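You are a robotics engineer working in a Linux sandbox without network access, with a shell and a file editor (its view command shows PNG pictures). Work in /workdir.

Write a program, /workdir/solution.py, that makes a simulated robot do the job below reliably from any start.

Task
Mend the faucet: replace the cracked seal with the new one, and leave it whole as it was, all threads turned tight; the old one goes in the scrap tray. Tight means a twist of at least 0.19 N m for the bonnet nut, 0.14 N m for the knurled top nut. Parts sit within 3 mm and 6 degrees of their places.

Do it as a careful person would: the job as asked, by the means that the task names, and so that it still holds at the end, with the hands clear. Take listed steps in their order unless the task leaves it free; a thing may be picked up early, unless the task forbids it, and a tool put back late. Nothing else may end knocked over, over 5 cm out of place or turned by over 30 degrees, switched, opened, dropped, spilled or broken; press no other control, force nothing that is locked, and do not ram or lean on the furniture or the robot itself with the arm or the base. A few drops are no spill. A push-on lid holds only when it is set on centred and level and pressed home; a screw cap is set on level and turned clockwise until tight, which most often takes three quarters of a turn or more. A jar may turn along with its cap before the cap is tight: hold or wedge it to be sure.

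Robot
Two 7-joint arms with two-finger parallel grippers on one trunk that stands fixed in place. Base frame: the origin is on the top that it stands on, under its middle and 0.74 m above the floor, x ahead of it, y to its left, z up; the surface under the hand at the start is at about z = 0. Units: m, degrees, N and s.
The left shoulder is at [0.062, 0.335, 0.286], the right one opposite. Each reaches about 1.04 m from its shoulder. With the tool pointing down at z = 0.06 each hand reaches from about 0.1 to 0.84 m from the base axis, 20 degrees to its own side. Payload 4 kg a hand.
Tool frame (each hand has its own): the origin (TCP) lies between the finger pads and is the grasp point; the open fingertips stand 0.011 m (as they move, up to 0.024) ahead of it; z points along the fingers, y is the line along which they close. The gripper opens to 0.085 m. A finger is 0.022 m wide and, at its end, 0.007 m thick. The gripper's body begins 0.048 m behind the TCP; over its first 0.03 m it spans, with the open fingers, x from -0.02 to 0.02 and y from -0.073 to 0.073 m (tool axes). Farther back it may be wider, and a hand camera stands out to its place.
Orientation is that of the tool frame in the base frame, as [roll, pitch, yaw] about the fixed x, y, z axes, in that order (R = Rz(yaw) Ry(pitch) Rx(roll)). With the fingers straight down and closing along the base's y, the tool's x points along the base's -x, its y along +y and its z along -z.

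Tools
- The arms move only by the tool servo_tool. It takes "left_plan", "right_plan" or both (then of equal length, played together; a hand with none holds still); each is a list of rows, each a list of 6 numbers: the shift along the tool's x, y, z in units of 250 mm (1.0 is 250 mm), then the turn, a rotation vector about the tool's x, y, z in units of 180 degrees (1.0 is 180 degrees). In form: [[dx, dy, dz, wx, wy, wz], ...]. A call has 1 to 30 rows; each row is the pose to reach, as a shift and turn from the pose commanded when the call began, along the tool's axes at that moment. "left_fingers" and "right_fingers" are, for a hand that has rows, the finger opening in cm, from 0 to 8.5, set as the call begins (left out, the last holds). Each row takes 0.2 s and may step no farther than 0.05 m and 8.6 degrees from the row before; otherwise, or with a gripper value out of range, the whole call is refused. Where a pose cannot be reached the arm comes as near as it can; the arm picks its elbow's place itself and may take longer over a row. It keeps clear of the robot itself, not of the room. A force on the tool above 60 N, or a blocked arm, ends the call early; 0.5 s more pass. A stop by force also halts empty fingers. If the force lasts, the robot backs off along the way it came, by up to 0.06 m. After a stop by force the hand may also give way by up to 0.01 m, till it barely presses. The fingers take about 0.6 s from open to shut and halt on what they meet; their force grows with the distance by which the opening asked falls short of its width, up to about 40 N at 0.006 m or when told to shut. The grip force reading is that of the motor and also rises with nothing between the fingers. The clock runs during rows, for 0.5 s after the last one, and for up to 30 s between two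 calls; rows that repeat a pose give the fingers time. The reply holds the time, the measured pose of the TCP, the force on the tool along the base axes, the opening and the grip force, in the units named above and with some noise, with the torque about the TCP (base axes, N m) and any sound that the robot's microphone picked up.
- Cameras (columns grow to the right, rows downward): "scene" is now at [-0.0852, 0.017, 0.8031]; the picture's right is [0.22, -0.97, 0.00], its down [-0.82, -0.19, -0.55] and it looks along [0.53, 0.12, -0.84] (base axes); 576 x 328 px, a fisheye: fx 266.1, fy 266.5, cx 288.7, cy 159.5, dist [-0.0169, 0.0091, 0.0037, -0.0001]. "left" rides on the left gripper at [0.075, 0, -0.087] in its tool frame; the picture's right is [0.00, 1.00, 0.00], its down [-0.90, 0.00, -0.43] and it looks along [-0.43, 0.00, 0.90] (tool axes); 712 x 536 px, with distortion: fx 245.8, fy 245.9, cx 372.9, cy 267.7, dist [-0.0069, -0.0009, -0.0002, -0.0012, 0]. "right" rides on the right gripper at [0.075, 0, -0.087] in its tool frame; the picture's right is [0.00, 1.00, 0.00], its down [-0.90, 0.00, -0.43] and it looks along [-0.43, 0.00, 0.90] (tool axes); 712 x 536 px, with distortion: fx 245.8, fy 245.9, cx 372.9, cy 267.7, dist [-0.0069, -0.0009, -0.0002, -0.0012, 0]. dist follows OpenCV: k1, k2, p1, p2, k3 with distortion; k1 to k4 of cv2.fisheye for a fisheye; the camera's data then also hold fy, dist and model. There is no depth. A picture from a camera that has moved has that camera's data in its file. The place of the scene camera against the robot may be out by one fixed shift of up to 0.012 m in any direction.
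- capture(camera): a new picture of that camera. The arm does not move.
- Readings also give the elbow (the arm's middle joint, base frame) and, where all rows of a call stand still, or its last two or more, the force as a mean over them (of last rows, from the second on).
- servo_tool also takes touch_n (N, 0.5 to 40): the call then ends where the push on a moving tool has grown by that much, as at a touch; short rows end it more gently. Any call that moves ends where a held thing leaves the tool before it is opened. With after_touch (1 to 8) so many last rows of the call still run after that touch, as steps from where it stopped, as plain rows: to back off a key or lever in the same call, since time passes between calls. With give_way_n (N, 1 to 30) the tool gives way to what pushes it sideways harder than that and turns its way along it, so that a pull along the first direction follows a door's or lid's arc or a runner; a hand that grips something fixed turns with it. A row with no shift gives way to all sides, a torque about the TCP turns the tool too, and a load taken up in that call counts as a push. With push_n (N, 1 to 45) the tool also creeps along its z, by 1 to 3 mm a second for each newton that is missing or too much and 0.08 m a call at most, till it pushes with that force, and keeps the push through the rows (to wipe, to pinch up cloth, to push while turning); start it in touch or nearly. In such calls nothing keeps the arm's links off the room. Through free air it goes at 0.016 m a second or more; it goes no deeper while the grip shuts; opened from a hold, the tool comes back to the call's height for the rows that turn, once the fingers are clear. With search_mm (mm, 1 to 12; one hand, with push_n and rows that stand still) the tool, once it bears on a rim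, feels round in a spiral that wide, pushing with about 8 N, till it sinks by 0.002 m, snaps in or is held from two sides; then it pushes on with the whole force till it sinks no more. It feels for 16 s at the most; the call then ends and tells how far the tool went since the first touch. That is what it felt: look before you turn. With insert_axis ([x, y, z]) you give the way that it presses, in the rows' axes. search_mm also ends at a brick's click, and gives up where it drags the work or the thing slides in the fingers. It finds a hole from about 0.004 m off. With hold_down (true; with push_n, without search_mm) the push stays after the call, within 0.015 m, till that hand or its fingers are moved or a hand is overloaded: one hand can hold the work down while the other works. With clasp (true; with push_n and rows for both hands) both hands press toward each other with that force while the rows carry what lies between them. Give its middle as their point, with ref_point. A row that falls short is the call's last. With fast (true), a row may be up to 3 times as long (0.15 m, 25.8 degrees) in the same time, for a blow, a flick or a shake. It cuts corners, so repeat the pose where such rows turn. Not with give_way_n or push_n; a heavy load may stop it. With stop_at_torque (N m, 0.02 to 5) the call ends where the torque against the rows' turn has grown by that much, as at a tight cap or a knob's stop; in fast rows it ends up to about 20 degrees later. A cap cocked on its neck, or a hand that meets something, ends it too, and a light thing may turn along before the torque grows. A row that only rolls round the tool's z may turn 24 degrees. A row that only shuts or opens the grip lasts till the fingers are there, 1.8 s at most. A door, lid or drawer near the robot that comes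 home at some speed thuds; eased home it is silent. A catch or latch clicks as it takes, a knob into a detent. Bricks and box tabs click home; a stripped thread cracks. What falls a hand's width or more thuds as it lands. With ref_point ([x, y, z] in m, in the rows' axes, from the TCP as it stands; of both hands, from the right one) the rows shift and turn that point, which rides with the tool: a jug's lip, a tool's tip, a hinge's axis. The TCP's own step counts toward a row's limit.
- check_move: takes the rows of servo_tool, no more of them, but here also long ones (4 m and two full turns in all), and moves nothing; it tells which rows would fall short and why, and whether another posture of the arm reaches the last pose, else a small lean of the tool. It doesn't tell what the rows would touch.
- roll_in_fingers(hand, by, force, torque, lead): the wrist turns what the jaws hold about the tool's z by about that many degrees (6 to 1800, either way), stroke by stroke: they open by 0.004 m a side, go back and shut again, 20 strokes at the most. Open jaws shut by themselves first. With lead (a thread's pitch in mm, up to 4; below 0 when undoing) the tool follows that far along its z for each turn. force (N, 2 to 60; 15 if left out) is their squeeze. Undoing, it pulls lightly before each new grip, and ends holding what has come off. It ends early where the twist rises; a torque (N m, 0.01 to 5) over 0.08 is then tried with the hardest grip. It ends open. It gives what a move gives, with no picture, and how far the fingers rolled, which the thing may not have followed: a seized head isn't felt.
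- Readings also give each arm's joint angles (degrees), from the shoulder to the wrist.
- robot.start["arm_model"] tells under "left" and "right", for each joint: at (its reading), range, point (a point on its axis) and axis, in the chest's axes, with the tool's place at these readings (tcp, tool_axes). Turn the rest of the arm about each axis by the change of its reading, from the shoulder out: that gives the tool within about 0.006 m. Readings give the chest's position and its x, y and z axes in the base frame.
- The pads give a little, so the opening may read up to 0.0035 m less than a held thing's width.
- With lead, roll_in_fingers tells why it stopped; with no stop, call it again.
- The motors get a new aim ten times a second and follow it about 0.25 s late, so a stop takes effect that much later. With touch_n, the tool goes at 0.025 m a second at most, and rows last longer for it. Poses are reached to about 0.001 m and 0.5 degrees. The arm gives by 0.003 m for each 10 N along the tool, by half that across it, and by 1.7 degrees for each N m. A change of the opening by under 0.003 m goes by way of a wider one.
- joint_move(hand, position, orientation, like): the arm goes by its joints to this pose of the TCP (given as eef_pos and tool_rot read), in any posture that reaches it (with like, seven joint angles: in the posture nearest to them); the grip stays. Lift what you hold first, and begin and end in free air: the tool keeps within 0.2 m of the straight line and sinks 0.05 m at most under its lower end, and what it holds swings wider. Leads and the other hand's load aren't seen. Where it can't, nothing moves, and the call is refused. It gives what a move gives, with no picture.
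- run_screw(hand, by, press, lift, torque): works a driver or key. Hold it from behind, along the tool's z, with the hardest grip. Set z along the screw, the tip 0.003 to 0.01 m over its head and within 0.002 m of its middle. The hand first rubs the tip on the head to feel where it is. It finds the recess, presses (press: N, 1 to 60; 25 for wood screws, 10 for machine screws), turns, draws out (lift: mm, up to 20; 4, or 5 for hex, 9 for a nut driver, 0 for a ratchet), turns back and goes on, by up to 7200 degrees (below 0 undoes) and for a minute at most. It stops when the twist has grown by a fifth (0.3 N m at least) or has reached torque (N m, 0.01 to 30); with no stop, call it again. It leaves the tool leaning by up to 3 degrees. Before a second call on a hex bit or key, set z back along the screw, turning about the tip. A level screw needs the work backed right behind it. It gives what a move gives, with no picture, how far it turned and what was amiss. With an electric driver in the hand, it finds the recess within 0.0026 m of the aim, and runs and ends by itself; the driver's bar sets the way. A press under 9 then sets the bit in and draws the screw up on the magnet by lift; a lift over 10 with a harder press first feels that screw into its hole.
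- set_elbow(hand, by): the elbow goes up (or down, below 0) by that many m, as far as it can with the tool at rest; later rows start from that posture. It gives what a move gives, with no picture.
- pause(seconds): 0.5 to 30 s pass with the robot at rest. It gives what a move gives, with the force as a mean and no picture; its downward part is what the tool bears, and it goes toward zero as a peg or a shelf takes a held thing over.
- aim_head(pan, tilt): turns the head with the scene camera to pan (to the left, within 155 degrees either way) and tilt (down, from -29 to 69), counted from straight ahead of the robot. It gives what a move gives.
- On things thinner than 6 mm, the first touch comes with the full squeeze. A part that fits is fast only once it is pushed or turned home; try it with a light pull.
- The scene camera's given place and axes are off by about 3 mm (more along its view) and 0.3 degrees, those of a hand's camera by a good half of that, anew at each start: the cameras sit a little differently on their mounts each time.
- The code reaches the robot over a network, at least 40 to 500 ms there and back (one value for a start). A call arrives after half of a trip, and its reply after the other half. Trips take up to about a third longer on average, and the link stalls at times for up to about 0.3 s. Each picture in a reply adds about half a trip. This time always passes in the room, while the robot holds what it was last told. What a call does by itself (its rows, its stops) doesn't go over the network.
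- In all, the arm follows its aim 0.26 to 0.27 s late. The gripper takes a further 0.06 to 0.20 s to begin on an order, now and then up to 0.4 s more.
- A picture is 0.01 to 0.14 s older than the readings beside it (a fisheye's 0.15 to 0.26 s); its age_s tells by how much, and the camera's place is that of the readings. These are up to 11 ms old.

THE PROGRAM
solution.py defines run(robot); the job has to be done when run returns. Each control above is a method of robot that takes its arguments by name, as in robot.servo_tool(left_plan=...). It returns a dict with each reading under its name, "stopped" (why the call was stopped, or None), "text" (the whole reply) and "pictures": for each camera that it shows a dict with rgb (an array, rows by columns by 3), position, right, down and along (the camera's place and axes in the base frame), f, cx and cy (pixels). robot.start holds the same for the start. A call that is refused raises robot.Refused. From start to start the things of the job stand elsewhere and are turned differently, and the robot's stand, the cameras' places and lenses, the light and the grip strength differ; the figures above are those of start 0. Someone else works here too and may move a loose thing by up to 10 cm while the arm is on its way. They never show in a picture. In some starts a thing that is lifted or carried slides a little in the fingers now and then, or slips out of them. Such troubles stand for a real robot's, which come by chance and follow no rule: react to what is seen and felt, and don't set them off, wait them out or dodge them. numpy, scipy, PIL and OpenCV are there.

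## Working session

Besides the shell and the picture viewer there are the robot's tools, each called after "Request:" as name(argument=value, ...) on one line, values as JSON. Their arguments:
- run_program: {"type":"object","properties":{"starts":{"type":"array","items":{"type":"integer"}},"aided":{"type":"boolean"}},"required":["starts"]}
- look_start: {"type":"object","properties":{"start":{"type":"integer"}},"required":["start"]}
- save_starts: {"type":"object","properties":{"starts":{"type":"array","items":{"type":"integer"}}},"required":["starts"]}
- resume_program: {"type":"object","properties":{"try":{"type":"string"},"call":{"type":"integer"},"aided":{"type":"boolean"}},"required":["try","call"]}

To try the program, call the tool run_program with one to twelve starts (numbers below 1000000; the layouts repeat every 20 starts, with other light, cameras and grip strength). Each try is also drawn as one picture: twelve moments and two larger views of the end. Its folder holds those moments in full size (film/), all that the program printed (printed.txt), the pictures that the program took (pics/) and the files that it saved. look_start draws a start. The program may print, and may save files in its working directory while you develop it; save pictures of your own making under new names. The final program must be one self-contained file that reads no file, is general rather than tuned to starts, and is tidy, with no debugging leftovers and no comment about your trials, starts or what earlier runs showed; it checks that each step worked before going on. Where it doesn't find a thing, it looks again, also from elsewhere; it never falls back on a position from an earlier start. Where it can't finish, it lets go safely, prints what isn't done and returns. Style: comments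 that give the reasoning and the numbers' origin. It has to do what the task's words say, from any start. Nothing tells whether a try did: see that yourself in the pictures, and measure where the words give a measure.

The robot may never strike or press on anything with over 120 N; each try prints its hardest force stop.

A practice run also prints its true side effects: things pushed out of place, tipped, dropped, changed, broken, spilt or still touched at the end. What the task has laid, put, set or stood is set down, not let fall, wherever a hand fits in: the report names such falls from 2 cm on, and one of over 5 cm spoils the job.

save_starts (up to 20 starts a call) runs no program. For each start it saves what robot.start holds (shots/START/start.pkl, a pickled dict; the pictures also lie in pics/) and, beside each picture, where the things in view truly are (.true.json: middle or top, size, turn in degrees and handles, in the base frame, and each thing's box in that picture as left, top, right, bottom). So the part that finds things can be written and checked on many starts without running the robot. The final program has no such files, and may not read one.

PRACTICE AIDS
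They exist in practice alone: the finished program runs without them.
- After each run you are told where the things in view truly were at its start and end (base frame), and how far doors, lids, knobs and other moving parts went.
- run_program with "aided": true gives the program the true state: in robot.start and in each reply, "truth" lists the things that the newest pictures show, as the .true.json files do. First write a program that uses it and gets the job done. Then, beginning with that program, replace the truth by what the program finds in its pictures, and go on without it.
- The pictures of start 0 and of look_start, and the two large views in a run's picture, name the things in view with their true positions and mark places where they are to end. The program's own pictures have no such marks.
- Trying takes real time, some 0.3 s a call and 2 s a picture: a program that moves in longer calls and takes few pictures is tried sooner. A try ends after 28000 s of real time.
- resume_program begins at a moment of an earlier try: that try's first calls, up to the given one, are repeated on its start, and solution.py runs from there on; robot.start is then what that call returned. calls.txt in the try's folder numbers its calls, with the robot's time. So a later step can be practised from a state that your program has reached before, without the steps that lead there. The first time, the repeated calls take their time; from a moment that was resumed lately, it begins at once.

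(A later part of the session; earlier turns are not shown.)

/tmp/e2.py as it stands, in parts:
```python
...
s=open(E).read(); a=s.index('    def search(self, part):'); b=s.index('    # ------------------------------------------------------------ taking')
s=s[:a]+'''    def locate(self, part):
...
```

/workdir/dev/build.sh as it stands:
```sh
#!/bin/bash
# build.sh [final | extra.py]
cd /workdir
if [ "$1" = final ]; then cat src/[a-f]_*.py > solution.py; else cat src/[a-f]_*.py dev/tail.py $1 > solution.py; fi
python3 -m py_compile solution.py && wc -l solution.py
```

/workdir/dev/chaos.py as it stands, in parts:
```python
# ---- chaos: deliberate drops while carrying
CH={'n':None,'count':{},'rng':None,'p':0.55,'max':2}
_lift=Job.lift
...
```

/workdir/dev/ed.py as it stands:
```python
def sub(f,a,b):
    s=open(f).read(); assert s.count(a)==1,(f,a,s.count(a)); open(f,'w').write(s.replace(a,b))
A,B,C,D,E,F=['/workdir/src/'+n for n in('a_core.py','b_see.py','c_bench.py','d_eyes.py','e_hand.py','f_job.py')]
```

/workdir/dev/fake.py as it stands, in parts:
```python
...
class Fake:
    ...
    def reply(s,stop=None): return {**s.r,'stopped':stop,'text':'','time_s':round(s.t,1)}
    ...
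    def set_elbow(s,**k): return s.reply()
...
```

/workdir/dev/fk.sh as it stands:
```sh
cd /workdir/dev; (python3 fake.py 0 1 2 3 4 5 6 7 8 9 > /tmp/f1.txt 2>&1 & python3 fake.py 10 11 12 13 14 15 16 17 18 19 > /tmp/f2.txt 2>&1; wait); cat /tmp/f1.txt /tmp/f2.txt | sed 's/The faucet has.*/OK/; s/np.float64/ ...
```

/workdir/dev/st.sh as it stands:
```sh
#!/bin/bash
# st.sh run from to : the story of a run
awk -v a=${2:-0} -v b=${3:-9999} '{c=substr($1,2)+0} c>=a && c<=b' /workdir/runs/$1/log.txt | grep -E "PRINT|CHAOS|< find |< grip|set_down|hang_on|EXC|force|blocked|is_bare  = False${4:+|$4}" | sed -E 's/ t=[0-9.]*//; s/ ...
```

```bash
cd /workdir; cat dev/fake.py
```

```text
import sys,os,json,glob,pickle,time,builtins
os.environ['OMP_NUM_THREADS']='1'
exec(compile(''.join(open(f).read() for f in sorted(glob.glob('/workdir/src/[a-f]_*.py'))),'sol','exec'))
os.makedirs('/tmp/fk',exist_ok=True); os.chdir('/tmp/fk')
def frames():
    fn=sys._getframe(1); F={}
    while fn: F.setdefault(fn.f_code.co_name,fn.f_locals); fn=fn.f_back
    return F
class Fake:
    class Refused(Exception): pass
    def __init__(s,n):
        s.n=n; s.start=pickle.load(open(f'/workdir/shots/{n}/start.pkl','rb')); s.r={k:v for k,v in s.start.items() if k!='pictures'}
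        s.pose={h:(np.array(s.r[h+'_eef_pos']),pointing(0)) for h in ('left','right')}; s.sh={'left':np.array([0.062,0.335,0.286]),'right':np.array([0.062,-0.335,0.286])}
        s.t=0; s.checks=0; s.short=[]; s.calls=0
    def reply(s,stop=None): return {**s.r,'stopped':stop,'text':'','time_s':round(s.t,1)}
    def servo_tool(s,**k):
        h='left' if 'left_plan' in k else 'right'; rows=np.array(k[h+'_plan']); p0,R0=s.pose[h]; assert 1<=len(rows)<=30
        ps=[(p0+R0@r[:3]*0.25,R0@expm(r[3:]*180)) for r in rows]; prev=(p0,R0); stop=None; F=frames(); names=list(F)[2:7]; s.calls+=1
        for p,R in ps:
            w=logm(prev[1].T@R); d=np.linalg.norm(p-prev[0])
            assert d<=0.05 and (np.linalg.norm(w)<=8.6 or (np.hypot(w[0],w[1])<1e-3 and d<1e-5 and abs(w[2])<=24)),(d,w,names)
            s.t+=max(0.2,d/0.025 if 'touch_n' in k else 0); prev=(p,R)
            q=s.r[h+'_joint angles']=list(s.r[h+'_joint angles']); sg=np.sign(s.sh[h][1]); q[6]+=wrap(sg*(180-yaw_of(R)+bearing(p-s.sh[h]))-q[6]); sp=np.linalg.norm(p-0.31*R[:,2]-s.sh[h])
            if abs(q[6])>185 or not 0.25<sp<0.725: s.short.append((h,names[1:5],0,round(q[6]),round(sp,3)))
            if 'stop_at_torque' in k and F['screw_in'].get('to_go',999)<200: stop='torque'; break
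        s.t+=0.7; s.pose[h]=prev
        s.r[h+'_eef_pos']=prev[0].tolist(); s.r[h+'_tool_rot']=Rotation.from_matrix(prev[1]).as_euler('xyz',degrees=True).tolist()
        f=k.get(h+'_fingers')
        if f: s.r[h+'_width']=f/100
        if f==0: s.r[h+'_width']=job.arm.hold.width if job.arm.hold else sys._getframe(3).f_locals['plan'].grasp.width
        s.r[h+'_wrist_force']=[0,0,-9 if 'thread_holds' in F and 'screw_in' in F else 0]; s.r[h+'_torque']=[0,0,0.4]
        return s.reply(stop)
    def aim_head(s,**k): return s.reply()
    def set_elbow(s,**k): return s.reply()
    def check_move(s,**k):
        assert len(k['left_plan'])<=30; s.checks+=1; return {'text':'ok'}
def survey(s):
    b=s.bench; run=[f for f in sorted(glob.glob('/tmp/sv_*.pk')) if int(f.split('start')[1][:-3])%20==s.arm.robot.n][0]
    b.axis,b.heading,b.tray,b.outline,b.others,seal,_=pickle.load(open(run,'rb')); b.parts['new seal'].pose=(at_height(seal[0],0),np.eye(3))
    s.clear_view(); s.feel_axis()
Job.survey=survey
Eyes.confirm=lambda s,part:(np.zeros(3),np.eye(3)); Eyes.slide=lambda *a:0; Eyes.is_bare=lambda *a:True; Eyes.look=lambda s:None; Eyes.find_tray=lambda *a:True
_sd=Handler.set_down
def sd(s,plan):
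    print(s.arm.hold.part.name[:5],(1000*rot_z(-s.bench.heading)@(plan.pose[0]-s.bench.axis)).round().astype(int)[:2].tolist(),round(slant(-plan.hand[1][:,2])),end='; '); _sd(s,plan)
Handler.set_down=sd
_g=Handler.grip
def g(s,part,*a):
    _g(s,part,*a); h=s.arm.hold; back=np.linalg.norm(h.pose[0]-h.kind.pose[0])
    if back>0.0012 or h.kind is not part.work_grasps[0]: print(f'<{part.name[:5]} back {1000*back:.1f} g{(part.work_grasps+part.other_grasps).index(h.kind)}>',end=' ')
Handler.grip=g
_i=Job.__init__
def init(s,r):
    global job; _i(s,r); job=s
Job.__init__=init
if __name__=='__main__':
  for n in map(int,sys.argv[1:]):
    t0=time.time(); f=Fake(n); print(n,end=': '); run(f)
    seen=[]; [seen.append(x) for x in f.short if x[:3] not in [y[:3] for y in seen]]
    print('  -> sim',round(f.t),'cpu',round(time.time()-t0),'calls',f.calls,'checks',f.checks,seen[:4])
```

```bash
cd /workdir; python3 - <<'E'
exec(open('/workdir/dev/ed.py').read())
sub('/workdir/dev/fake.py',"    def set_elbow(s,**k): return s.reply()\n","    def joint_move(s,**k): return s.reply()\n")
E
time bash dev/fk.sh | sed -E 's/: .*(OK|Stopped)/: \1/' | cut -c1-200 | paste - - ; dev/build.sh dev/chaos.py
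```

```text
0: OK	  -> sim 652 cpu 11 calls 294 checks 48 []
1: OK	  -> sim 663 cpu 8 calls 293 checks 46 []
2: OK	  -> sim 651 cpu 10 calls 293 checks 47 []
3: OK	  -> sim 692 cpu 10 calls 307 checks 45 []
4: OK	  -> sim 658 cpu 6 calls 294 checks 46 []
5: OK	  -> sim 663 cpu 7 calls 293 checks 48 []
6: OK	  -> sim 649 cpu 9 calls 293 checks 46 []
7: OK	  -> sim 669 cpu 9 calls 295 checks 45 []
8: OK	  -> sim 669 cpu 8 calls 294 checks 48 []
9: OK	  -> sim 659 cpu 8 calls 295 checks 48 []
10: OK	  -> sim 661 cpu 10 calls 293 checks 48 []
11: OK	  -> sim 666 cpu 8 calls 296 checks 48 []
12: OK	  -> sim 655 cpu 7 calls 293 checks 48 []
13: OK	  -> sim 679 cpu 8 calls 308 checks 45 []
14: OK	  -> sim 650 cpu 10 calls 293 checks 48 []
15: OK	  -> sim 681 cpu 9 calls 308 checks 45 []
16: OK	  -> sim 688 cpu 9 calls 308 checks 45 []
17: OK	  -> sim 663 cpu 9 calls 296 checks 48 []
18: OK	  -> sim 652 cpu 7 calls 294 checks 46 []
19: OK	  -> sim 654 cpu 7 calls 294 checks 48 []
1698 solution.py
real	1m27.725s
user	2m42.804s
sys	0m5.089s
```

```bash
cd /workdir; sed -i "s/'p':0.55/'p':0.45/" dev/chaos.py; dev/build.sh dev/chaos.py
```

```text
1698 solution.py
```

Request:
run_program(starts=[40,41,44,45,46,47,48,49,50,51,52,53], aided=true)

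```text
start 40: the program ran to its end; ended at 7097 s after 2088 calls; force stops 0; side effects: none; picture: runs/025_start40/film.png
truly, at the start (base frame, m): new seal middle [0.381, 0.265, 0.005], turned 137.0 degrees; swivel spout middle [0.431, 0.06, 0.055], turned -180.0 degrees; glide ring middle [0.499, 0.06, 0.059], turned -180.0 degrees; dome trim middle [0.5, 0.06, 0.094], turned -180.0 degrees; faucet lever middle [0.5, 0.03, 0.111], turned -180.0 degrees; bonnet nut middle [0.5, 0.06, 0.079], turned -180.0 degrees; knurled top nut middle [0.5, 0.06, 0.129], turned -180.0 degrees; cracked seal middle [0.5, 0.06, 0.014], turned -180.0 degrees; scrap tray top [0.77, 0.06, 0.004], turned -180.0 degrees; faucet leaflet middle [0.591, -0.294, 0.133], turned -161.0 degrees
truly, at the end (base frame, m): new seal middle [0.5, 0.061, 0.014], turned 137.0 degrees; swivel spout middle [0.646, 0.199, 0.018], turned 16.0 degrees; glide ring middle [0.396, -0.09, 0.006], turned 136.0 degrees; dome trim middle [0.394, 0.164, 0.009], turned -180.0 degrees; faucet lever middle [0.5, -0.061, 0.008], turned -180.0 degrees; bonnet nut middle [0.364, -0.015, 0.014], turned 49.0 degrees; knurled top nut middle [0.531, -0.201, 0.009], turned 43.0 degrees; cracked seal middle [0.772, 0.057, 0.009], turned -173.0 degrees; scrap tray top [0.77, 0.06, 0.004], turned -180.0 degrees; scrap tray middle [0.77, 0.06, 0.013], turned -180.0 degrees; faucet leaflet middle [0.591, -0.294, 0.133], turned -161.0 degrees
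[c2088] Stopped, as it went wrong 12 times. Not done: put on the spout; put on the glide ring; put on the bonnet nut;  {'top nut': 1, 'cracked seal': 1, 'spout': 2}

start 41: the program ran to its end; ended at 6181 s after 2168 calls; force stops 0; side effects: none; picture: runs/025_start41/film.png
truly, at the start (base frame, m): new seal middle [0.395, -0.03, 0.005], turned 64.0 degrees; swivel spout middle [0.531, 0.11, 0.055], turned -180.0 degrees; glide ring middle [0.599, 0.11, 0.059], turned -180.0 degrees; dome trim middle [0.6, 0.11, 0.094], turned -180.0 degrees; faucet lever middle [0.6, 0.08, 0.111], turned -180.0 degrees; bonnet nut middle [0.6, 0.11, 0.079], turned -180.0 degrees; knurled top nut middle [0.6, 0.11, 0.129], turned -180.0 degrees; cracked seal middle [0.6, 0.11, 0.014], turned -180.0 degrees; scrap tray top [0.87, 0.11, 0.004], turned -180.0 degrees; faucet leaflet middle [0.684, -0.199, 0.133], turned 168.0 degrees
truly, at the end (base frame, m): 
[c2168] Stopped, as it went wrong 12 times. Not done: put on the spout; put on the glide ring; put on the bonnet nut;  {'dome': 1, 'bonnet nut': 1, 'glide ring': 1, 'spout': 2}

start 44: the program ran to its end; ended at 1119 s after 477 calls; force stops 0; side effects: none; picture: runs/025_start44/film.png
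truly, at the start (base frame, m): new seal middle [0.455, 0.11, 0.005], turned -116.0 degrees; swivel spout middle [0.531, 0.11, 0.055], turned -180.0 degrees; glide ring middle [0.599, 0.11, 0.059], turned -180.0 degrees; dome trim middle [0.6, 0.11, 0.094], turned 180.0 degrees; faucet lever middle [0.6, 0.08, 0.111], turned 180.0 degrees; bonnet nut middle [0.6, 0.11, 0.079], turned -180.0 degrees; knurled top nut middle [0.6, 0.11, 0.129], turned -180.0 degrees; cracked seal middle [0.6, 0.11, 0.014], turned 180.0 degrees; scrap tray top [0.87, 0.11, 0.004], turned -180.0 degrees; faucet leaflet middle [0.65, -0.144, 0.133], turned 162.0 degrees
truly, at the end (base frame, m): new seal middle [0.6, 0.11, 0.014], turned -74.0 degrees; swivel spout middle [0.532, 0.108, 0.055], turned -179.0 degrees; glide ring middle [0.6, 0.11, 0.059], turned 150.0 degrees; dome trim middle [0.599, 0.11, 0.094], turned -179.0 degrees; faucet lever middle [0.6, 0.08, 0.111], turned 179.0 degrees; bonnet nut middle [0.6, 0.11, 0.079], turned 51.0 degrees; knurled top nut middle [0.6, 0.11, 0.129], turned 4.0 degrees; cracked seal middle [0.868, 0.107, 0.009], turned -135.0 degrees; scrap tray top [0.87, 0.11, 0.004], turned -180.0 degrees; scrap tray middle [0.87, 0.11, 0.013], turned -180.0 degrees; faucet leaflet middle [0.65, -0.144, 0.133], turned 162.0 degrees
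[c477] The faucet has its new seal and is whole again; the cracked seal lies in the tray. {'top nut': 1}

start 45: the program ran to its end; ended at 1130 s after 437 calls; force stops 0; side effects: none; picture: runs/025_start45/film.png
truly, at the start (base frame, m): new seal middle [0.32, 0.242, 0.005], turned 45.0 degrees; swivel spout middle [0.481, 0.11, 0.055], turned -180.0 degrees; glide ring middle [0.549, 0.11, 0.059], turned -180.0 degrees; dome trim middle [0.55, 0.11, 0.094], turned 180.0 degrees; faucet lever middle [0.55, 0.08, 0.111], turned 180.0 degrees; bonnet nut middle [0.55, 0.11, 0.079], turned -180.0 degrees; knurled top nut middle [0.55, 0.11, 0.129], turned -180.0 degrees; cracked seal middle [0.55, 0.11, 0.014], turned 180.0 degrees; scrap tray top [0.82, 0.11, 0.004], turned -180.0 degrees; faucet leaflet middle [0.651, -0.163, 0.133], turned -168.0 degrees
truly, at the end (base frame, m): new seal middle [0.55, 0.11, 0.014], turned 42.0 degrees; swivel spout middle [0.482, 0.109, 0.055], turned -179.0 degrees; glide ring middle [0.55, 0.11, 0.059], turned 120.0 degrees; dome trim middle [0.55, 0.11, 0.094], turned 180.0 degrees; faucet lever middle [0.55, 0.08, 0.111], turned -180.0 degrees; bonnet nut middle [0.55, 0.11, 0.079], turned 50.0 degrees; knurled top nut middle [0.55, 0.11, 0.129], turned 3.0 degrees; cracked seal middle [0.822, 0.11, 0.009], turned -150.0 degrees; scrap tray top [0.82, 0.11, 0.004], turned -180.0 degrees; scrap tray middle [0.82, 0.11, 0.013], turned -180.0 degrees; faucet leaflet middle [0.651, -0.163, 0.133], turned -168.0 degrees
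[c437] The faucet has its new seal and is whole again; the cracked seal lies in the tray. {'glide ring': 1}

start 46: the program ran to its end; ended at 1237 s after 366 calls; force stops 0; side effects: none; picture: runs/025_start46/film.png
truly, at the start (base frame, m): new seal middle [0.411, 0.207, 0.005], turned 175.0 degrees; swivel spout middle [0.531, 0.11, 0.055], turned -180.0 degrees; glide ring middle [0.599, 0.11, 0.059], turned -180.0 degrees; dome trim middle [0.6, 0.11, 0.094], turned 180.0 degrees; faucet lever middle [0.6, 0.08, 0.111], turned 180.0 degrees; bonnet nut middle [0.6, 0.11, 0.079], turned -180.0 degrees; knurled top nut middle [0.6, 0.11, 0.129], turned -180.0 degrees; cracked seal middle [0.6, 0.11, 0.014], turned 180.0 degrees; scrap tray top [0.87, 0.11, 0.004], turned -180.0 degrees
truly, at the end (base frame, m): new seal middle [0.411, 0.207, 0.005], turned 175.0 degrees; swivel spout middle [0.531, 0.11, 0.055], turned -180.0 degrees; glide ring middle [0.599, 0.11, 0.059], turned -180.0 degrees; dome trim middle [0.6, 0.11, 0.094], turned -180.0 degrees; faucet lever middle [0.6, 0.08, 0.111], turned -180.0 degrees; bonnet nut middle [0.6, 0.11, 0.079], turned -180.0 degrees; knurled top nut middle [0.606, -0.182, 0.012], turned -91.0 degrees; cracked seal middle [0.6, 0.11, 0.014], turned 180.0 degrees; scrap tray top [0.87, 0.11, 0.004], turned -180.0 degrees; faucet leaflet middle [0.727, -0.283, 0.133], turned -176.0 degrees
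[c366] Stopped, as it went wrong 12 times. Not done: take off the top nut; take off the lever; take off the dome; tak {'top nut': 1}

start 47: the program ran to its end; ended at 7029 s after 2055 calls; force stops 0; side effects: none; picture: runs/025_start47/film.png
truly, at the start (base frame, m): new seal middle [0.353, -0.009, 0.005], turned 116.0 degrees; swivel spout middle [0.531, 0.06, 0.055], turned -180.0 degrees; glide ring middle [0.599, 0.06, 0.059], turned -180.0 degrees; dome trim middle [0.6, 0.06, 0.094], turned -180.0 degrees; faucet lever middle [0.6, 0.03, 0.111], turned -180.0 degrees; bonnet nut middle [0.6, 0.06, 0.079], turned -180.0 degrees; knurled top nut middle [0.6, 0.06, 0.129], turned -180.0 degrees; cracked seal middle [0.6, 0.06, 0.014], turned -180.0 degrees; scrap tray top [0.87, 0.06, 0.004], turned -180.0 degrees; faucet leaflet middle [0.625, -0.261, 0.133], turned 172.0 degrees
truly, at the end (base frame, m): new seal middle [0.6, 0.06, 0.014], turned 178.0 degrees; swivel spout middle [0.371, -0.053, 0.018], turned -91.0 degrees; glide ring middle [0.438, -0.035, 0.006], turned -15.0 degrees; dome trim middle [0.511, 0.225, 0.009], turned -180.0 degrees; faucet lever middle [0.449, 0.15, 0.008], turned -153.0 degrees; bonnet nut middle [0.39, 0.09, 0.014], turned 59.0 degrees; knurled top nut middle [0.508, 0.168, 0.009], turned 6.0 degrees; cracked seal middle [0.871, 0.061, 0.009], turned -135.0 degrees; scrap tray top [0.87, 0.06, 0.004], turned -180.0 degrees
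[c2055] Stopped, as it went wrong 12 times. Not done: put on the spout; put on the glide ring; put on the bonnet nut;  {'lever': 1, 'new seal': 2, 'spout': 2}

start 48: the program ran to its end; ended at 3682 s after 1165 calls; force stops 0; side effects: none; picture: runs/025_start48/film.png
truly, at the start (base frame, m): new seal middle [0.51, -0.039, 0.005], turned 64.0 degrees; swivel spout middle [0.481, 0.06, 0.055], turned -180.0 degrees; glide ring middle [0.549, 0.06, 0.059], turned -180.0 degrees; dome trim middle [0.55, 0.06, 0.094], turned -180.0 degrees; faucet lever middle [0.55, 0.03, 0.111], turned -180.0 degrees; bonnet nut middle [0.55, 0.06, 0.079], turned -180.0 degrees; knurled top nut middle [0.55, 0.06, 0.129], turned -180.0 degrees; cracked seal middle [0.55, 0.06, 0.014], turned -180.0 degrees; scrap tray top [0.82, 0.06, 0.004], turned -180.0 degrees; faucet leaflet middle [0.546, -0.291, 0.133], turned 163.0 degrees
truly, at the end (base frame, m): new seal middle [0.55, 0.06, 0.014], turned 28.0 degrees; swivel spout middle [0.706, 0.187, 0.018], turned 3.0 degrees; glide ring middle [0.414, -0.016, 0.006], turned -22.0 degrees; dome trim middle [0.441, 0.22, 0.009], turned 180.0 degrees; faucet lever middle [0.369, 0.11, 0.01], turned 35.0 degrees; bonnet nut middle [0.34, 0.015, 0.014], turned 21.0 degrees; knurled top nut middle [0.427, 0.173, 0.009], turned 5.0 degrees; cracked seal middle [0.838, 0.054, 0.009], turned -89.0 degrees; scrap tray top [0.82, 0.058, 0.004], turned 179.0 degrees; faucet leaflet middle [0.546, -0.291, 0.133], turned 163.0 degrees; scrap tray middle [0.82, 0.058, 0.013], turned 179.0 degrees
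[c1165] Stopped, as it went wrong 12 times. Not done: put on the spout; put on the glide ring; put on the bonnet nut;  {'lever': 1, 'dome': 1, 'spout': 2, 'new seal': 2}

start 49: the program ran to its end; ended at 1643 s after 491 calls; force stops 0; side effects: none; picture: runs/025_start49/film.png
truly, at the start (base frame, m): new seal middle [0.287, 0.17, 0.005], turned -154.0 degrees; swivel spout middle [0.381, 0.06, 0.055], turned -180.0 degrees; glide ring middle [0.449, 0.06, 0.059], turned -180.0 degrees; dome trim middle [0.45, 0.06, 0.094], turned -180.0 degrees; faucet lever middle [0.45, 0.03, 0.111], turned -180.0 degrees; bonnet nut middle [0.45, 0.06, 0.079], turned -180.0 degrees; knurled top nut middle [0.45, 0.06, 0.129], turned -180.0 degrees; cracked seal middle [0.45, 0.06, 0.014], turned -180.0 degrees; scrap tray top [0.72, 0.06, 0.004], turned -180.0 degrees; faucet leaflet middle [0.557, -0.343, 0.133], turned 176.0 degrees
truly, at the end (base frame, m): new seal middle [0.45, 0.061, 0.014], turned -138.0 degrees; swivel spout middle [0.34, 0.225, 0.018], turned 79.0 degrees; glide ring middle [0.241, 0.031, 0.006], turned 54.0 degrees; dome trim middle [0.315, -0.016, 0.009], turned -180.0 degrees; faucet lever middle [0.452, -0.061, 0.008], turned 180.0 degrees; bonnet nut middle [0.615, 0.182, 0.014], turned 70.0 degrees; knurled top nut middle [0.389, -0.03, 0.009], turned 133.0 degrees; cracked seal middle [0.72, 0.059, 0.009], turned 179.0 degrees; scrap tray top [0.72, 0.06, 0.004], turned -180.0 degrees; faucet leaflet middle [0.557, -0.343, 0.133], turned 176.0 degrees
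[c491] Stopped, as it went wrong 12 times. Not done: put on the spout; put on the glide ring; put on the bonnet nut;  {'spout': 1}

start 50: the program ran to its end; ended at 4944 s after 1495 calls; force stops 0; side effects: none; picture: runs/025_start50/film.png
truly, at the start (base frame, m): new seal middle [0.354, 0.123, 0.005], turned 105.0 degrees; swivel spout middle [0.431, 0.06, 0.055], turned -180.0 degrees; glide ring middle [0.499, 0.06, 0.059], turned -180.0 degrees; dome trim middle [0.5, 0.06, 0.094], turned 180.0 degrees; faucet lever middle [0.5, 0.03, 0.111], turned 180.0 degrees; bonnet nut middle [0.5, 0.06, 0.079], turned -180.0 degrees; knurled top nut middle [0.5, 0.06, 0.129], turned -180.0 degrees; cracked seal middle [0.5, 0.06, 0.014], turned 180.0 degrees; scrap tray top [0.77, 0.06, 0.004], turned -180.0 degrees; faucet leaflet middle [0.578, -0.213, 0.133], turned 171.0 degrees
truly, at the end (base frame, m): new seal middle [0.5, 0.06, 0.014], turned 165.0 degrees; swivel spout middle [0.327, 0.142, 0.018], turned 93.0 degrees; glide ring middle [0.635, 0.27, 0.006], turned -174.0 degrees; dome trim middle [0.275, 0.06, 0.009], turned 135.0 degrees; faucet lever middle [0.415, 0.244, 0.01], turned -156.0 degrees; bonnet nut middle [0.544, 0.284, 0.014], turned 66.0 degrees; knurled top nut middle [0.409, 0.194, 0.009], turned 1.0 degrees; cracked seal middle [0.771, 0.058, 0.009], turned -164.0 degrees; scrap tray top [0.77, 0.06, 0.004], turned 180.0 degrees; faucet leaflet middle [0.578, -0.213, 0.133], turned 171.0 degrees
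[c1495] Stopped, as it went wrong 12 times. Not done: put on the spout; put on the glide ring; put on the bonnet nut;  {'lever': 1, 'glide ring': 1, 'spout': 2}

start 51: the program ran to its end; ended at 1082 s after 474 calls; force stops 0; side effects: none; picture: runs/025_start51/film.png
truly, at the start (base frame, m): new seal middle [0.292, 0.019, 0.005], turned -138.0 degrees; swivel spout middle [0.381, 0.06, 0.055], turned -180.0 degrees; glide ring middle [0.449, 0.06, 0.059], turned -180.0 degrees; dome trim middle [0.45, 0.06, 0.094], turned 180.0 degrees; faucet lever middle [0.45, 0.03, 0.111], turned 180.0 degrees; bonnet nut middle [0.45, 0.06, 0.079], turned -180.0 degrees; knurled top nut middle [0.45, 0.06, 0.129], turned -180.0 degrees; cracked seal middle [0.45, 0.06, 0.014], turned 180.0 degrees; scrap tray top [0.72, 0.06, 0.004], turned -180.0 degrees; faucet leaflet middle [0.554, -0.311, 0.133], turned 180.0 degrees
truly, at the end (base frame, m): new seal middle [0.45, 0.06, 0.014], turned 100.0 degrees; swivel spout middle [0.382, 0.059, 0.055], turned -180.0 degrees; glide ring middle [0.45, 0.06, 0.059], turned 105.0 degrees; dome trim middle [0.45, 0.061, 0.094], turned -180.0 degrees; faucet lever middle [0.45, 0.029, 0.111], turned 180.0 degrees; bonnet nut middle [0.45, 0.06, 0.079], turned 67.0 degrees; knurled top nut middle [0.45, 0.06, 0.129], turned 36.0 degrees; cracked seal middle [0.72, 0.057, 0.009], turned -179.0 degrees; scrap tray top [0.72, 0.06, 0.004], turned 180.0 degrees; scrap tray middle [0.72, 0.06, 0.013], turned 180.0 degrees; faucet leaflet middle [0.554, -0.311, 0.133], turned 180.0 degrees
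[c474] The faucet has its new seal and is whole again; the cracked seal lies in the tray. {'glide ring': 1}

start 52: the program ran to its end; ended at 437 s after 172 calls; force stops 0; side effects: none; picture: runs/025_start52/film.png
truly, at the start (base frame, m): new seal middle [0.5, -0.125, 0.005], turned 7.0 degrees; swivel spout middle [0.481, 0.06, 0.055], turned -180.0 degrees; glide ring middle [0.549, 0.06, 0.059], turned -180.0 degrees; dome trim middle [0.55, 0.06, 0.094], turned -180.0 degrees; faucet lever middle [0.55, 0.03, 0.111], turned -180.0 degrees; bonnet nut middle [0.55, 0.06, 0.079], turned -180.0 degrees; knurled top nut middle [0.55, 0.06, 0.129], turned -180.0 degrees; cracked seal middle [0.55, 0.06, 0.014], turned -180.0 degrees; scrap tray top [0.82, 0.06, 0.004], turned -180.0 degrees; faucet leaflet middle [0.625, -0.307, 0.133], turned -171.0 degrees
truly, at the end (base frame, m): new seal middle [0.5, -0.125, 0.005], turned 7.0 degrees; swivel spout middle [0.481, 0.058, 0.055], turned -178.0 degrees; glide ring middle [0.549, 0.06, 0.059], turned -178.0 degrees; dome trim middle [0.434, 0.056, 0.009], turned 151.0 degrees; faucet lever middle [0.438, 0.129, 0.008], turned 135.0 degrees; bonnet nut middle [0.55, 0.06, 0.079], turned -180.0 degrees; knurled top nut middle [0.49, -0.03, 0.009], turned 90.0 degrees; cracked seal middle [0.55, 0.06, 0.014], turned -178.0 degrees; scrap tray top [0.82, 0.06, 0.004], turned -180.0 degrees; faucet leaflet middle [0.625, -0.307, 0.133], turned -171.0 degrees
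[c172] Stopped, as it went wrong 12 times. Not done: take off the dome; take off the bonnet nut; take off the glide r {'dome': 1}

start 53: the program ran to its end; ended at 1339 s after 547 calls; force stops 0; side effects: none; picture: runs/025_start53/film.png
truly, at the start (base frame, m): new seal middle [0.368, 0.034, 0.005], turned 13.0 degrees; swivel spout middle [0.581, 0.06, 0.055], turned -180.0 degrees; glide ring middle [0.649, 0.06, 0.059], turned -180.0 degrees; dome trim middle [0.65, 0.06, 0.094], turned -180.0 degrees; faucet lever middle [0.65, 0.03, 0.111], turned -180.0 degrees; bonnet nut middle [0.65, 0.06, 0.079], turned -180.0 degrees; knurled top nut middle [0.65, 0.06, 0.129], turned -180.0 degrees; cracked seal middle [0.65, 0.06, 0.014], turned -180.0 degrees; scrap tray top [0.92, 0.06, 0.004], turned -180.0 degrees; faucet leaflet middle [0.568, -0.172, 0.133], turned -171.0 degrees
truly, at the end (base frame, m): new seal middle [0.65, 0.06, 0.014], turned 26.0 degrees; swivel spout middle [0.582, 0.058, 0.055], turned -179.0 degrees; glide ring middle [0.65, 0.06, 0.059], turned -152.0 degrees; dome trim middle [0.65, 0.061, 0.094], turned -179.0 degrees; faucet lever middle [0.65, 0.03, 0.111], turned -180.0 degrees; bonnet nut middle [0.65, 0.06, 0.079], turned 50.0 degrees; knurled top nut middle [0.65, 0.06, 0.129], turned 4.0 degrees; cracked seal middle [0.905, 0.059, 0.009], turned -105.0 degrees; scrap tray top [0.92, 0.061, 0.004], turned 180.0 degrees; faucet leaflet middle [0.568, -0.172, 0.133], turned -171.0 degrees; scrap tray middle [0.92, 0.061, 0.013], turned 180.0 degrees
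[c547] The faucet has its new seal and is whole again; the cracked seal lies in the tray. {'cracked seal': 1, 'new seal': 2, 'lever': 1}
```

```bash
cd /workdir; for s in 49 48 50; do echo "=== $s"; dev/st.sh 025_start$s | awk '/CHAOS drop spout/{f=1} f' | grep -E "spout|PRINT|force|set_down|hang" | head -32; done
```

```text
=== 49
c244 CHAOS drop spout | p=[395,60,210] w=39.2
c245 PRINT it has slipped out of the fingers | p=[395,60,209] w=0.1
c259 < find spout [395,60,0] 0.247 = (0.40 ([529,46,24] [x60.3 sl90])) ERR [4,-2,-4] true [0.527,0.126,0.022] yaw 83.0 tilt 168 
c265 < find spout [529,110,0] 0.08 = (0.53 ([517,52,45] [x86.6 sl164])) ERR [0,0,3] true [0.527,0.126,0.022] yaw 83.0 tilt 168 
c265 PRINT the hand has no room at it | p=[555,164,190] w=85.4
c279 < find spout [395,60,0] 0.247 = (0.41 ([534,52,24] [x63.0 sl90])) ERR [6,4,-4] true [0.527,0.126,0.022] yaw 83.0 tilt 168 
c285 < find spout [531,116,0] 0.08 = (0.44 ([520,50,46] [x70.8 sl150])) ERR [1,-1,3] true [0.527,0.126,0.022] yaw 83.0 tilt 168 
c291 < find spout [395,60,0] 0.39 = (0.51 ([532,47,30] [x63.7 sl90])) ERR [3,-0,2] true [0.527,0.126,0.022] yaw 83.0 tilt 168 
c297 < find spout [529,111,0] 0.08 = (0.41 ([448,61,30] [x8.4 sl0])) ERR [-11,-54,44] true [0.527,0.126,0.022] yaw 83.0 tilt 168 
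c303 < find spout [645,60,0] 0.39 = (0.70 ([519,52,47] [x82.0 sl167])) ERR [1,0,4] true [0.527,0.126,0.022] yaw 83.0 tilt 168 
c309 < find spout [527,113,0] 0.08 = (0.52 ([518,51,43] [x86.4 sl164])) ERR [1,0,3] true [0.527,0.126,0.022] yaw 83.0 tilt 168 
c309 PRINT the hand has no room at it | p=[553,168,189] w=85.4
c323 < find spout [395,60,0] 0.247 = (0.54 ([518,51,50] [x84.5 sl169])) ERR [0,-1,4] true [0.527,0.126,0.022] yaw 83.0 tilt 168 
c329 < find spout [526,111,0] 0.08 = (0.40 ([529,49,30] [x62.4 sl90])) ERR [2,0,2] true [0.527,0.126,0.022] yaw 83.0 tilt 168 
c335 < find spout [395,60,0] 0.39 = (0.70 ([518,52,42] [x84.1 sl166])) ERR [1,1,0] true [0.527,0.126,0.022] yaw 83.0 tilt 168 
c341 < find spout [526,113,0] 0.08 = (0.41 ([448,60,29] [x9.4 sl0])) ERR [-10,-54,44] true [0.527,0.126,0.022] yaw 83.0 tilt 168 
c347 < find spout [645,60,0] 0.39 = (0.50 ([503,51,24] [x102.8 sl90])) ERR [-3,-0,-4] true [0.527,0.126,0.022] yaw 83.0 tilt 168 
c353 < find spout [521,112,0] 0.08 = (0.41 ([531,48,30] [x63.2 sl90])) ERR [3,-0,2] true [0.527,0.126,0.022] yaw 83.0 tilt 168 
c359 < find spout [395,310,0] 0.39 = (0.57 ([529,46,24] [x61.1 sl90])) ERR [4,-2,-4] true [0.527,0.126,0.022] yaw 83.0 tilt 168 
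c365 < find spout [529,110,0] 0.08 = (0.58 ([518,52,42] [x82.2 sl165])) ERR [1,1,2] true [0.527,0.126,0.022] yaw 83.0 tilt 168 
c365 PRINT the hand has no room at it | p=[555,163,190] w=85.4
c379 < find spout [395,60,0] 0.247 = (0.42 ([445,61,19] [x-14.2 sl0])) ERR [-15,-81,33] true [0.527,0.126,0.022] yaw 83.0 tilt 168 
c385 < find spout [499,47,0] 0.08 = (0.55 ([518,51,42] [x81.2 sl165])) ERR [0,0,2] true [0.527,0.126,0.022] yaw 83.0 tilt 168 
c385 PRINT the hand has no room at it | p=[533,97,189] w=85.4
c399 < find spout [395,60,0] 0.247 = (0.43 ([445,61,19] [x-15.0 sl0])) ERR [-15,-82,33] true [0.527,0.126,0.022] yaw 83.0 tilt 168 
c405 < find spout [499,46,0] 0.08 = (0.56 ([518,52,42] [x82.8 sl165])) ERR [0,1,2] true [0.527,0.126,0.022] yaw 83.0 tilt 168 
c405 PRINT the hand has no room at it | p=[532,96,190] w=85.4
c419 < find spout [395,60,0] 0.247 = (0.41 ([530,46,30] [x62.9 sl90])) ERR [1,-2,2] true [0.527,0.126,0.022] yaw 83.0 tilt 168 
c425 < find spout [527,110,0] 0.08 = (0.54 ([517,51,43] [x82.5 sl165])) ERR [0,0,2] true [0.527,0.126,0.022] yaw 83.0 tilt 168 
c425 PRINT the hand has no room at it | p=[468,105,190] w=85.4
c439 < find spout [395,60,0] 0.247 = (0.56 ([517,52,43] [x83.1 sl167])) ERR [1,0,0] true [0.527,0.126,0.022] yaw 83.0 tilt 168 
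c445 < find spout [526,112,0] 0.08 = (0.52 ([518,52,45] [x78.0 sl164])) ERR [1,0,3] true [0.527,0.126,0.022] yaw 83.0 tilt 168 
=== 48
c217 CHAOS drop spout | p=[655,114,190] w=39.2
c218 PRINT it has slipped out of the fingers | p=[655,114,190] w=0.2
c229 < find spout [655,114,0] 0.247 = (0.43 ([550,60,19] [x-101.3 sl0])) ERR [-18,-161,35] true [0.555,0.155,0.02] yaw -179.0 tilt 166 
c235 < find spout [539,5,0] 0.08 = (0.44 ([615,154,11] [x-130.9 sl28])) ERR [35,-49,44] true [0.555,0.155,0.02] yaw -179.0 tilt 166 
c241 < find spout [655,114,0] 0.39 = (0.83 ([629,154,41] [x-178.9 sl165])) ERR [-1,-1,3] true [0.555,0.155,0.02] yaw -179.0 tilt 166 
c247 < find spout [567,153,0] 0.08 = (0.66 ([629,154,39] [x-179.1 sl164])) ERR [-1,-1,3] true [0.555,0.155,0.02] yaw -179.0 tilt 166 
c250 PRINT the hand has no room at it | p=[587,209,189] w=85.3
c261 < find spout [655,114,0] 0.247 = (0.68 ([629,154,39] [x-176.5 sl163])) ERR [-1,-1,3] true [0.555,0.155,0.02] yaw -179.0 tilt 166 
c267 < find spout [566,153,0] 0.08 = (0.63 ([629,153,39] [x-175.1 sl161])) ERR [-1,-1,3] true [0.555,0.155,0.02] yaw -179.0 tilt 166 
c275 < grip spout ([629,154,39] [x-175.2 sl161]) lean 56 yaw 170 work False  w=19.9
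c279 CHAOS drop spout | p=[579,174,190] w=39.9
c280 PRINT it has slipped out of the fingers | p=[578,174,190] w=0.2
c291 < find spout [578,174,0] 0.247 = (0.58 ([653,113,24] [x139.8 sl90])) ERR [-1,-0,0] true [0.626,0.186,0.018] yaw 139.0 tilt 92 
c297 < find spout [630,173,0] 0.08 = (0.57 ([652,113,24] [x139.9 sl90])) ERR [-1,-0,0] true [0.626,0.186,0.018] yaw 139.0 tilt 92 
c305 < grip spout ([653,113,23] [x140.2 sl90]) lean 38 yaw 114 work False  w=19.8
c310 > set_down Plan(([639,179,24] [x139.9 sl90]) hand yaw 114 lean 38 back 0.0) 
c322 < find spout [638,179,0] 0.247 = (0.58 ([629,177,24] [x135.1 sl90])) ERR [-3,1,0] true [0.611,0.25,0.018] yaw 134.0 tilt 91 
c328 < find spout [612,239,0] 0.08 = (0.57 ([631,176,24] [x135.5 sl90])) ERR [-2,-0,0] true [0.611,0.25,0.018] yaw 134.0 tilt 91 
c343 > set_down Plan(([838,56,4] [x0.3 sl0]) hand yaw 0 lean 38 back 0.0) 
c365 PRINT it has slipped out of the fingers | p=[549,65,190] w=0.0
c391 > set_down Plan(([264,-15,0] [x45.3 sl0]) hand yaw 45 lean 45 back 0.0) 
c420 PRINT it has slipped out of the fingers | p=[548,62,190] w=0.2
c466 < grip spout ([630,175,24] [x135.7 sl90]) lean 38 yaw 109 work False  w=19.6
c471 > set_down Plan(([639,149,24] [x135.6 sl90]) hand yaw 109 lean 38 back 0.1) 
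c483 < find spout [640,149,0] 0.247 = (0.58 ([633,147,24] [x131.5 sl90])) ERR [-1,-0,0] true [0.617,0.223,0.018] yaw 130.0 tilt 91 
c489 < find spout [619,209,0] 0.08 = (0.58 ([632,147,24] [x131.5 sl90])) ERR [-1,-0,0] true [0.617,0.223,0.018] yaw 130.0 tilt 91 
c494 < grip spout ([634,147,23] [x131.5 sl90]) lean 38 yaw 105 work False  w=19.4
c499 > set_down Plan(([639,149,24] [x131.5 sl90]) hand yaw 105 lean 38 back 0.0) 
c511 < find spout [638,149,0] 0.247 = (0.60 ([632,147,24] [x127.9 sl90])) ERR [-1,-0,0] true [0.621,0.224,0.018] yaw 126.0 tilt 91 
c517 < find spout [623,210,0] 0.08 = (0.58 ([631,147,24] [x127.7 sl90])) ERR [-1,-0,0] true [0.621,0.224,0.018] yaw 126.0 tilt 91 
c522 < grip spout ([631,147,23] [x127.8 sl90]) lean 38 yaw 102 work False  w=19.5
c527 > set_down Plan(([639,149,24] [x127.7 sl90]) hand yaw 101 lean 38 back 0.0) 
=== 50
c215 CHAOS drop spout | p=[604,113,91] w=39.4
c216 PRINT it has slipped out of the fingers | p=[604,113,91] w=0.0
c227 < find spout [604,113,0] 0.247 = (0.75 ([610,56,12] [x90.1 sl18])) ERR [0,-0,0] true [0.61,0.133,0.027] yaw 90.0 tilt 17 
c233 < find spout [610,119,0] 0.08 = (0.74 ([611,56,12] [x90.2 sl18])) ERR [0,0,0] true [0.61,0.133,0.027] yaw 90.0 tilt 17 
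c248 > set_down Plan(([771,57,4] [x-74.9 sl0]) hand yaw -75 lean 38 back 0.0) 
c287 < grip spout ([610,56,12] [x90.3 sl18]) lean 43 yaw 90 work True  w=18.8
c289 > hang_on_peg Plan(([609,59,8] [x95.1 sl0]) hand yaw 95 lean 25 back 0.0) | p=[610,118,63] w=18.8
c305 < find spout [611,58,0] 0.247 = (0.76 ([611,56,12] [x94.4 sl17])) ERR [0,-0,0] true [0.605,0.133,0.027] yaw 95.0 tilt 17 
c311 < find spout [606,119,0] 0.08 = (0.75 ([611,57,12] [x94.5 sl18])) ERR [0,0,0] true [0.605,0.133,0.027] yaw 95.0 tilt 17 
c316 < grip spout ([611,57,12] [x94.6 sl18]) lean 43 yaw 95 work True  w=18.6
c321 CHAOS drop spout | p=[444,59,210] w=38.4
c322 PRINT it has slipped out of the fingers | p=[444,59,210] w=0.1
c336 < find spout [444,59,0] 0.247 = (0.57 ([487,252,24] [x-135.2 sl90])) ERR [-3,-2,0] true [0.468,0.181,0.018] yaw -135.0 tilt 91 
c342 < find spout [470,190,0] 0.08 = (0.58 ([488,253,24] [x-135.7 sl90])) ERR [-2,-1,0] true [0.468,0.181,0.018] yaw -135.0 tilt 91 
c347 < grip spout ([489,253,23] [x-135.9 sl90]) lean 33 yaw 71 work False  w=19.9
c352 > set_down Plan(([589,149,24] [x-0.8 sl90]) hand yaw -154 lean 33 back 0.0) 
c364 < find spout [590,148,0] 0.247 = (0.60 ([590,144,24] [x-0.7 sl90])) ERR [2,-2,0] true [0.657,0.183,0.018] yaw 1.0 tilt 91 
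c370 < find spout [646,175,0] 0.08 = (0.61 ([591,144,24] [x-0.3 sl90])) ERR [2,-2,0] true [0.657,0.183,0.018] yaw 1.0 tilt 91 
c375 < grip spout ([591,143,24] [x-0.2 sl90]) lean 33 yaw -153 work False  w=20.3
c380 > set_down Plan(([589,149,24] [x-0.3 sl90]) hand yaw -153 lean 33 back 0.6) 
c392 < find spout [589,149,0] 0.247 = (0.60 ([590,145,24] [x-0.0 sl90])) ERR [2,-1,0] true [0.657,0.184,0.018] yaw 2.0 tilt 91 
c398 < find spout [646,177,0] 0.08 = (0.62 ([591,145,24] [x0.1 sl90])) ERR [2,-1,0] true [0.657,0.184,0.018] yaw 2.0 tilt 91 
c403 < grip spout ([591,145,24] [x0.1 sl90]) lean 33 yaw -153 work False  w=19.5
c408 > set_down Plan(([589,149,24] [x0.1 sl90]) hand yaw -153 lean 33 back 0.7) 
c420 < find spout [589,149,0] 0.247 = (0.60 ([592,146,24] [x0.5 sl90])) ERR [2,-1,0] true [0.658,0.185,0.018] yaw 2.0 tilt 91 
c426 < find spout [647,178,0] 0.08 = (0.62 ([592,146,24] [x0.7 sl90])) ERR [2,-1,0] true [0.658,0.185,0.018] yaw 2.0 tilt 91 
c431 < grip spout ([592,145,24] [x0.5 sl90]) lean 33 yaw -152 work False  w=19.7
c436 > set_down Plan(([589,149,24] [x0.7 sl90]) hand yaw -152 lean 33 back 0.4) 
c448 < find spout [590,149,0] 0.247 = (0.61 ([592,145,24] [x1.1 sl90])) ERR [2,-1,0] true [0.658,0.185,0.018] yaw 3.0 tilt 91 
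c454 < find spout [647,178,0] 0.08 = (0.62 ([592,145,24] [x1.3 sl90])) ERR [2,-1,0] true [0.658,0.185,0.018] yaw 3.0 tilt 91 
c459 < grip spout ([592,145,24] [x1.5 sl90]) lean 33 yaw -152 work False  w=20.0
c464 > set_down Plan(([589,149,24] [x1.2 sl90]) hand yaw -152 lean 33 back 0.0) 
```

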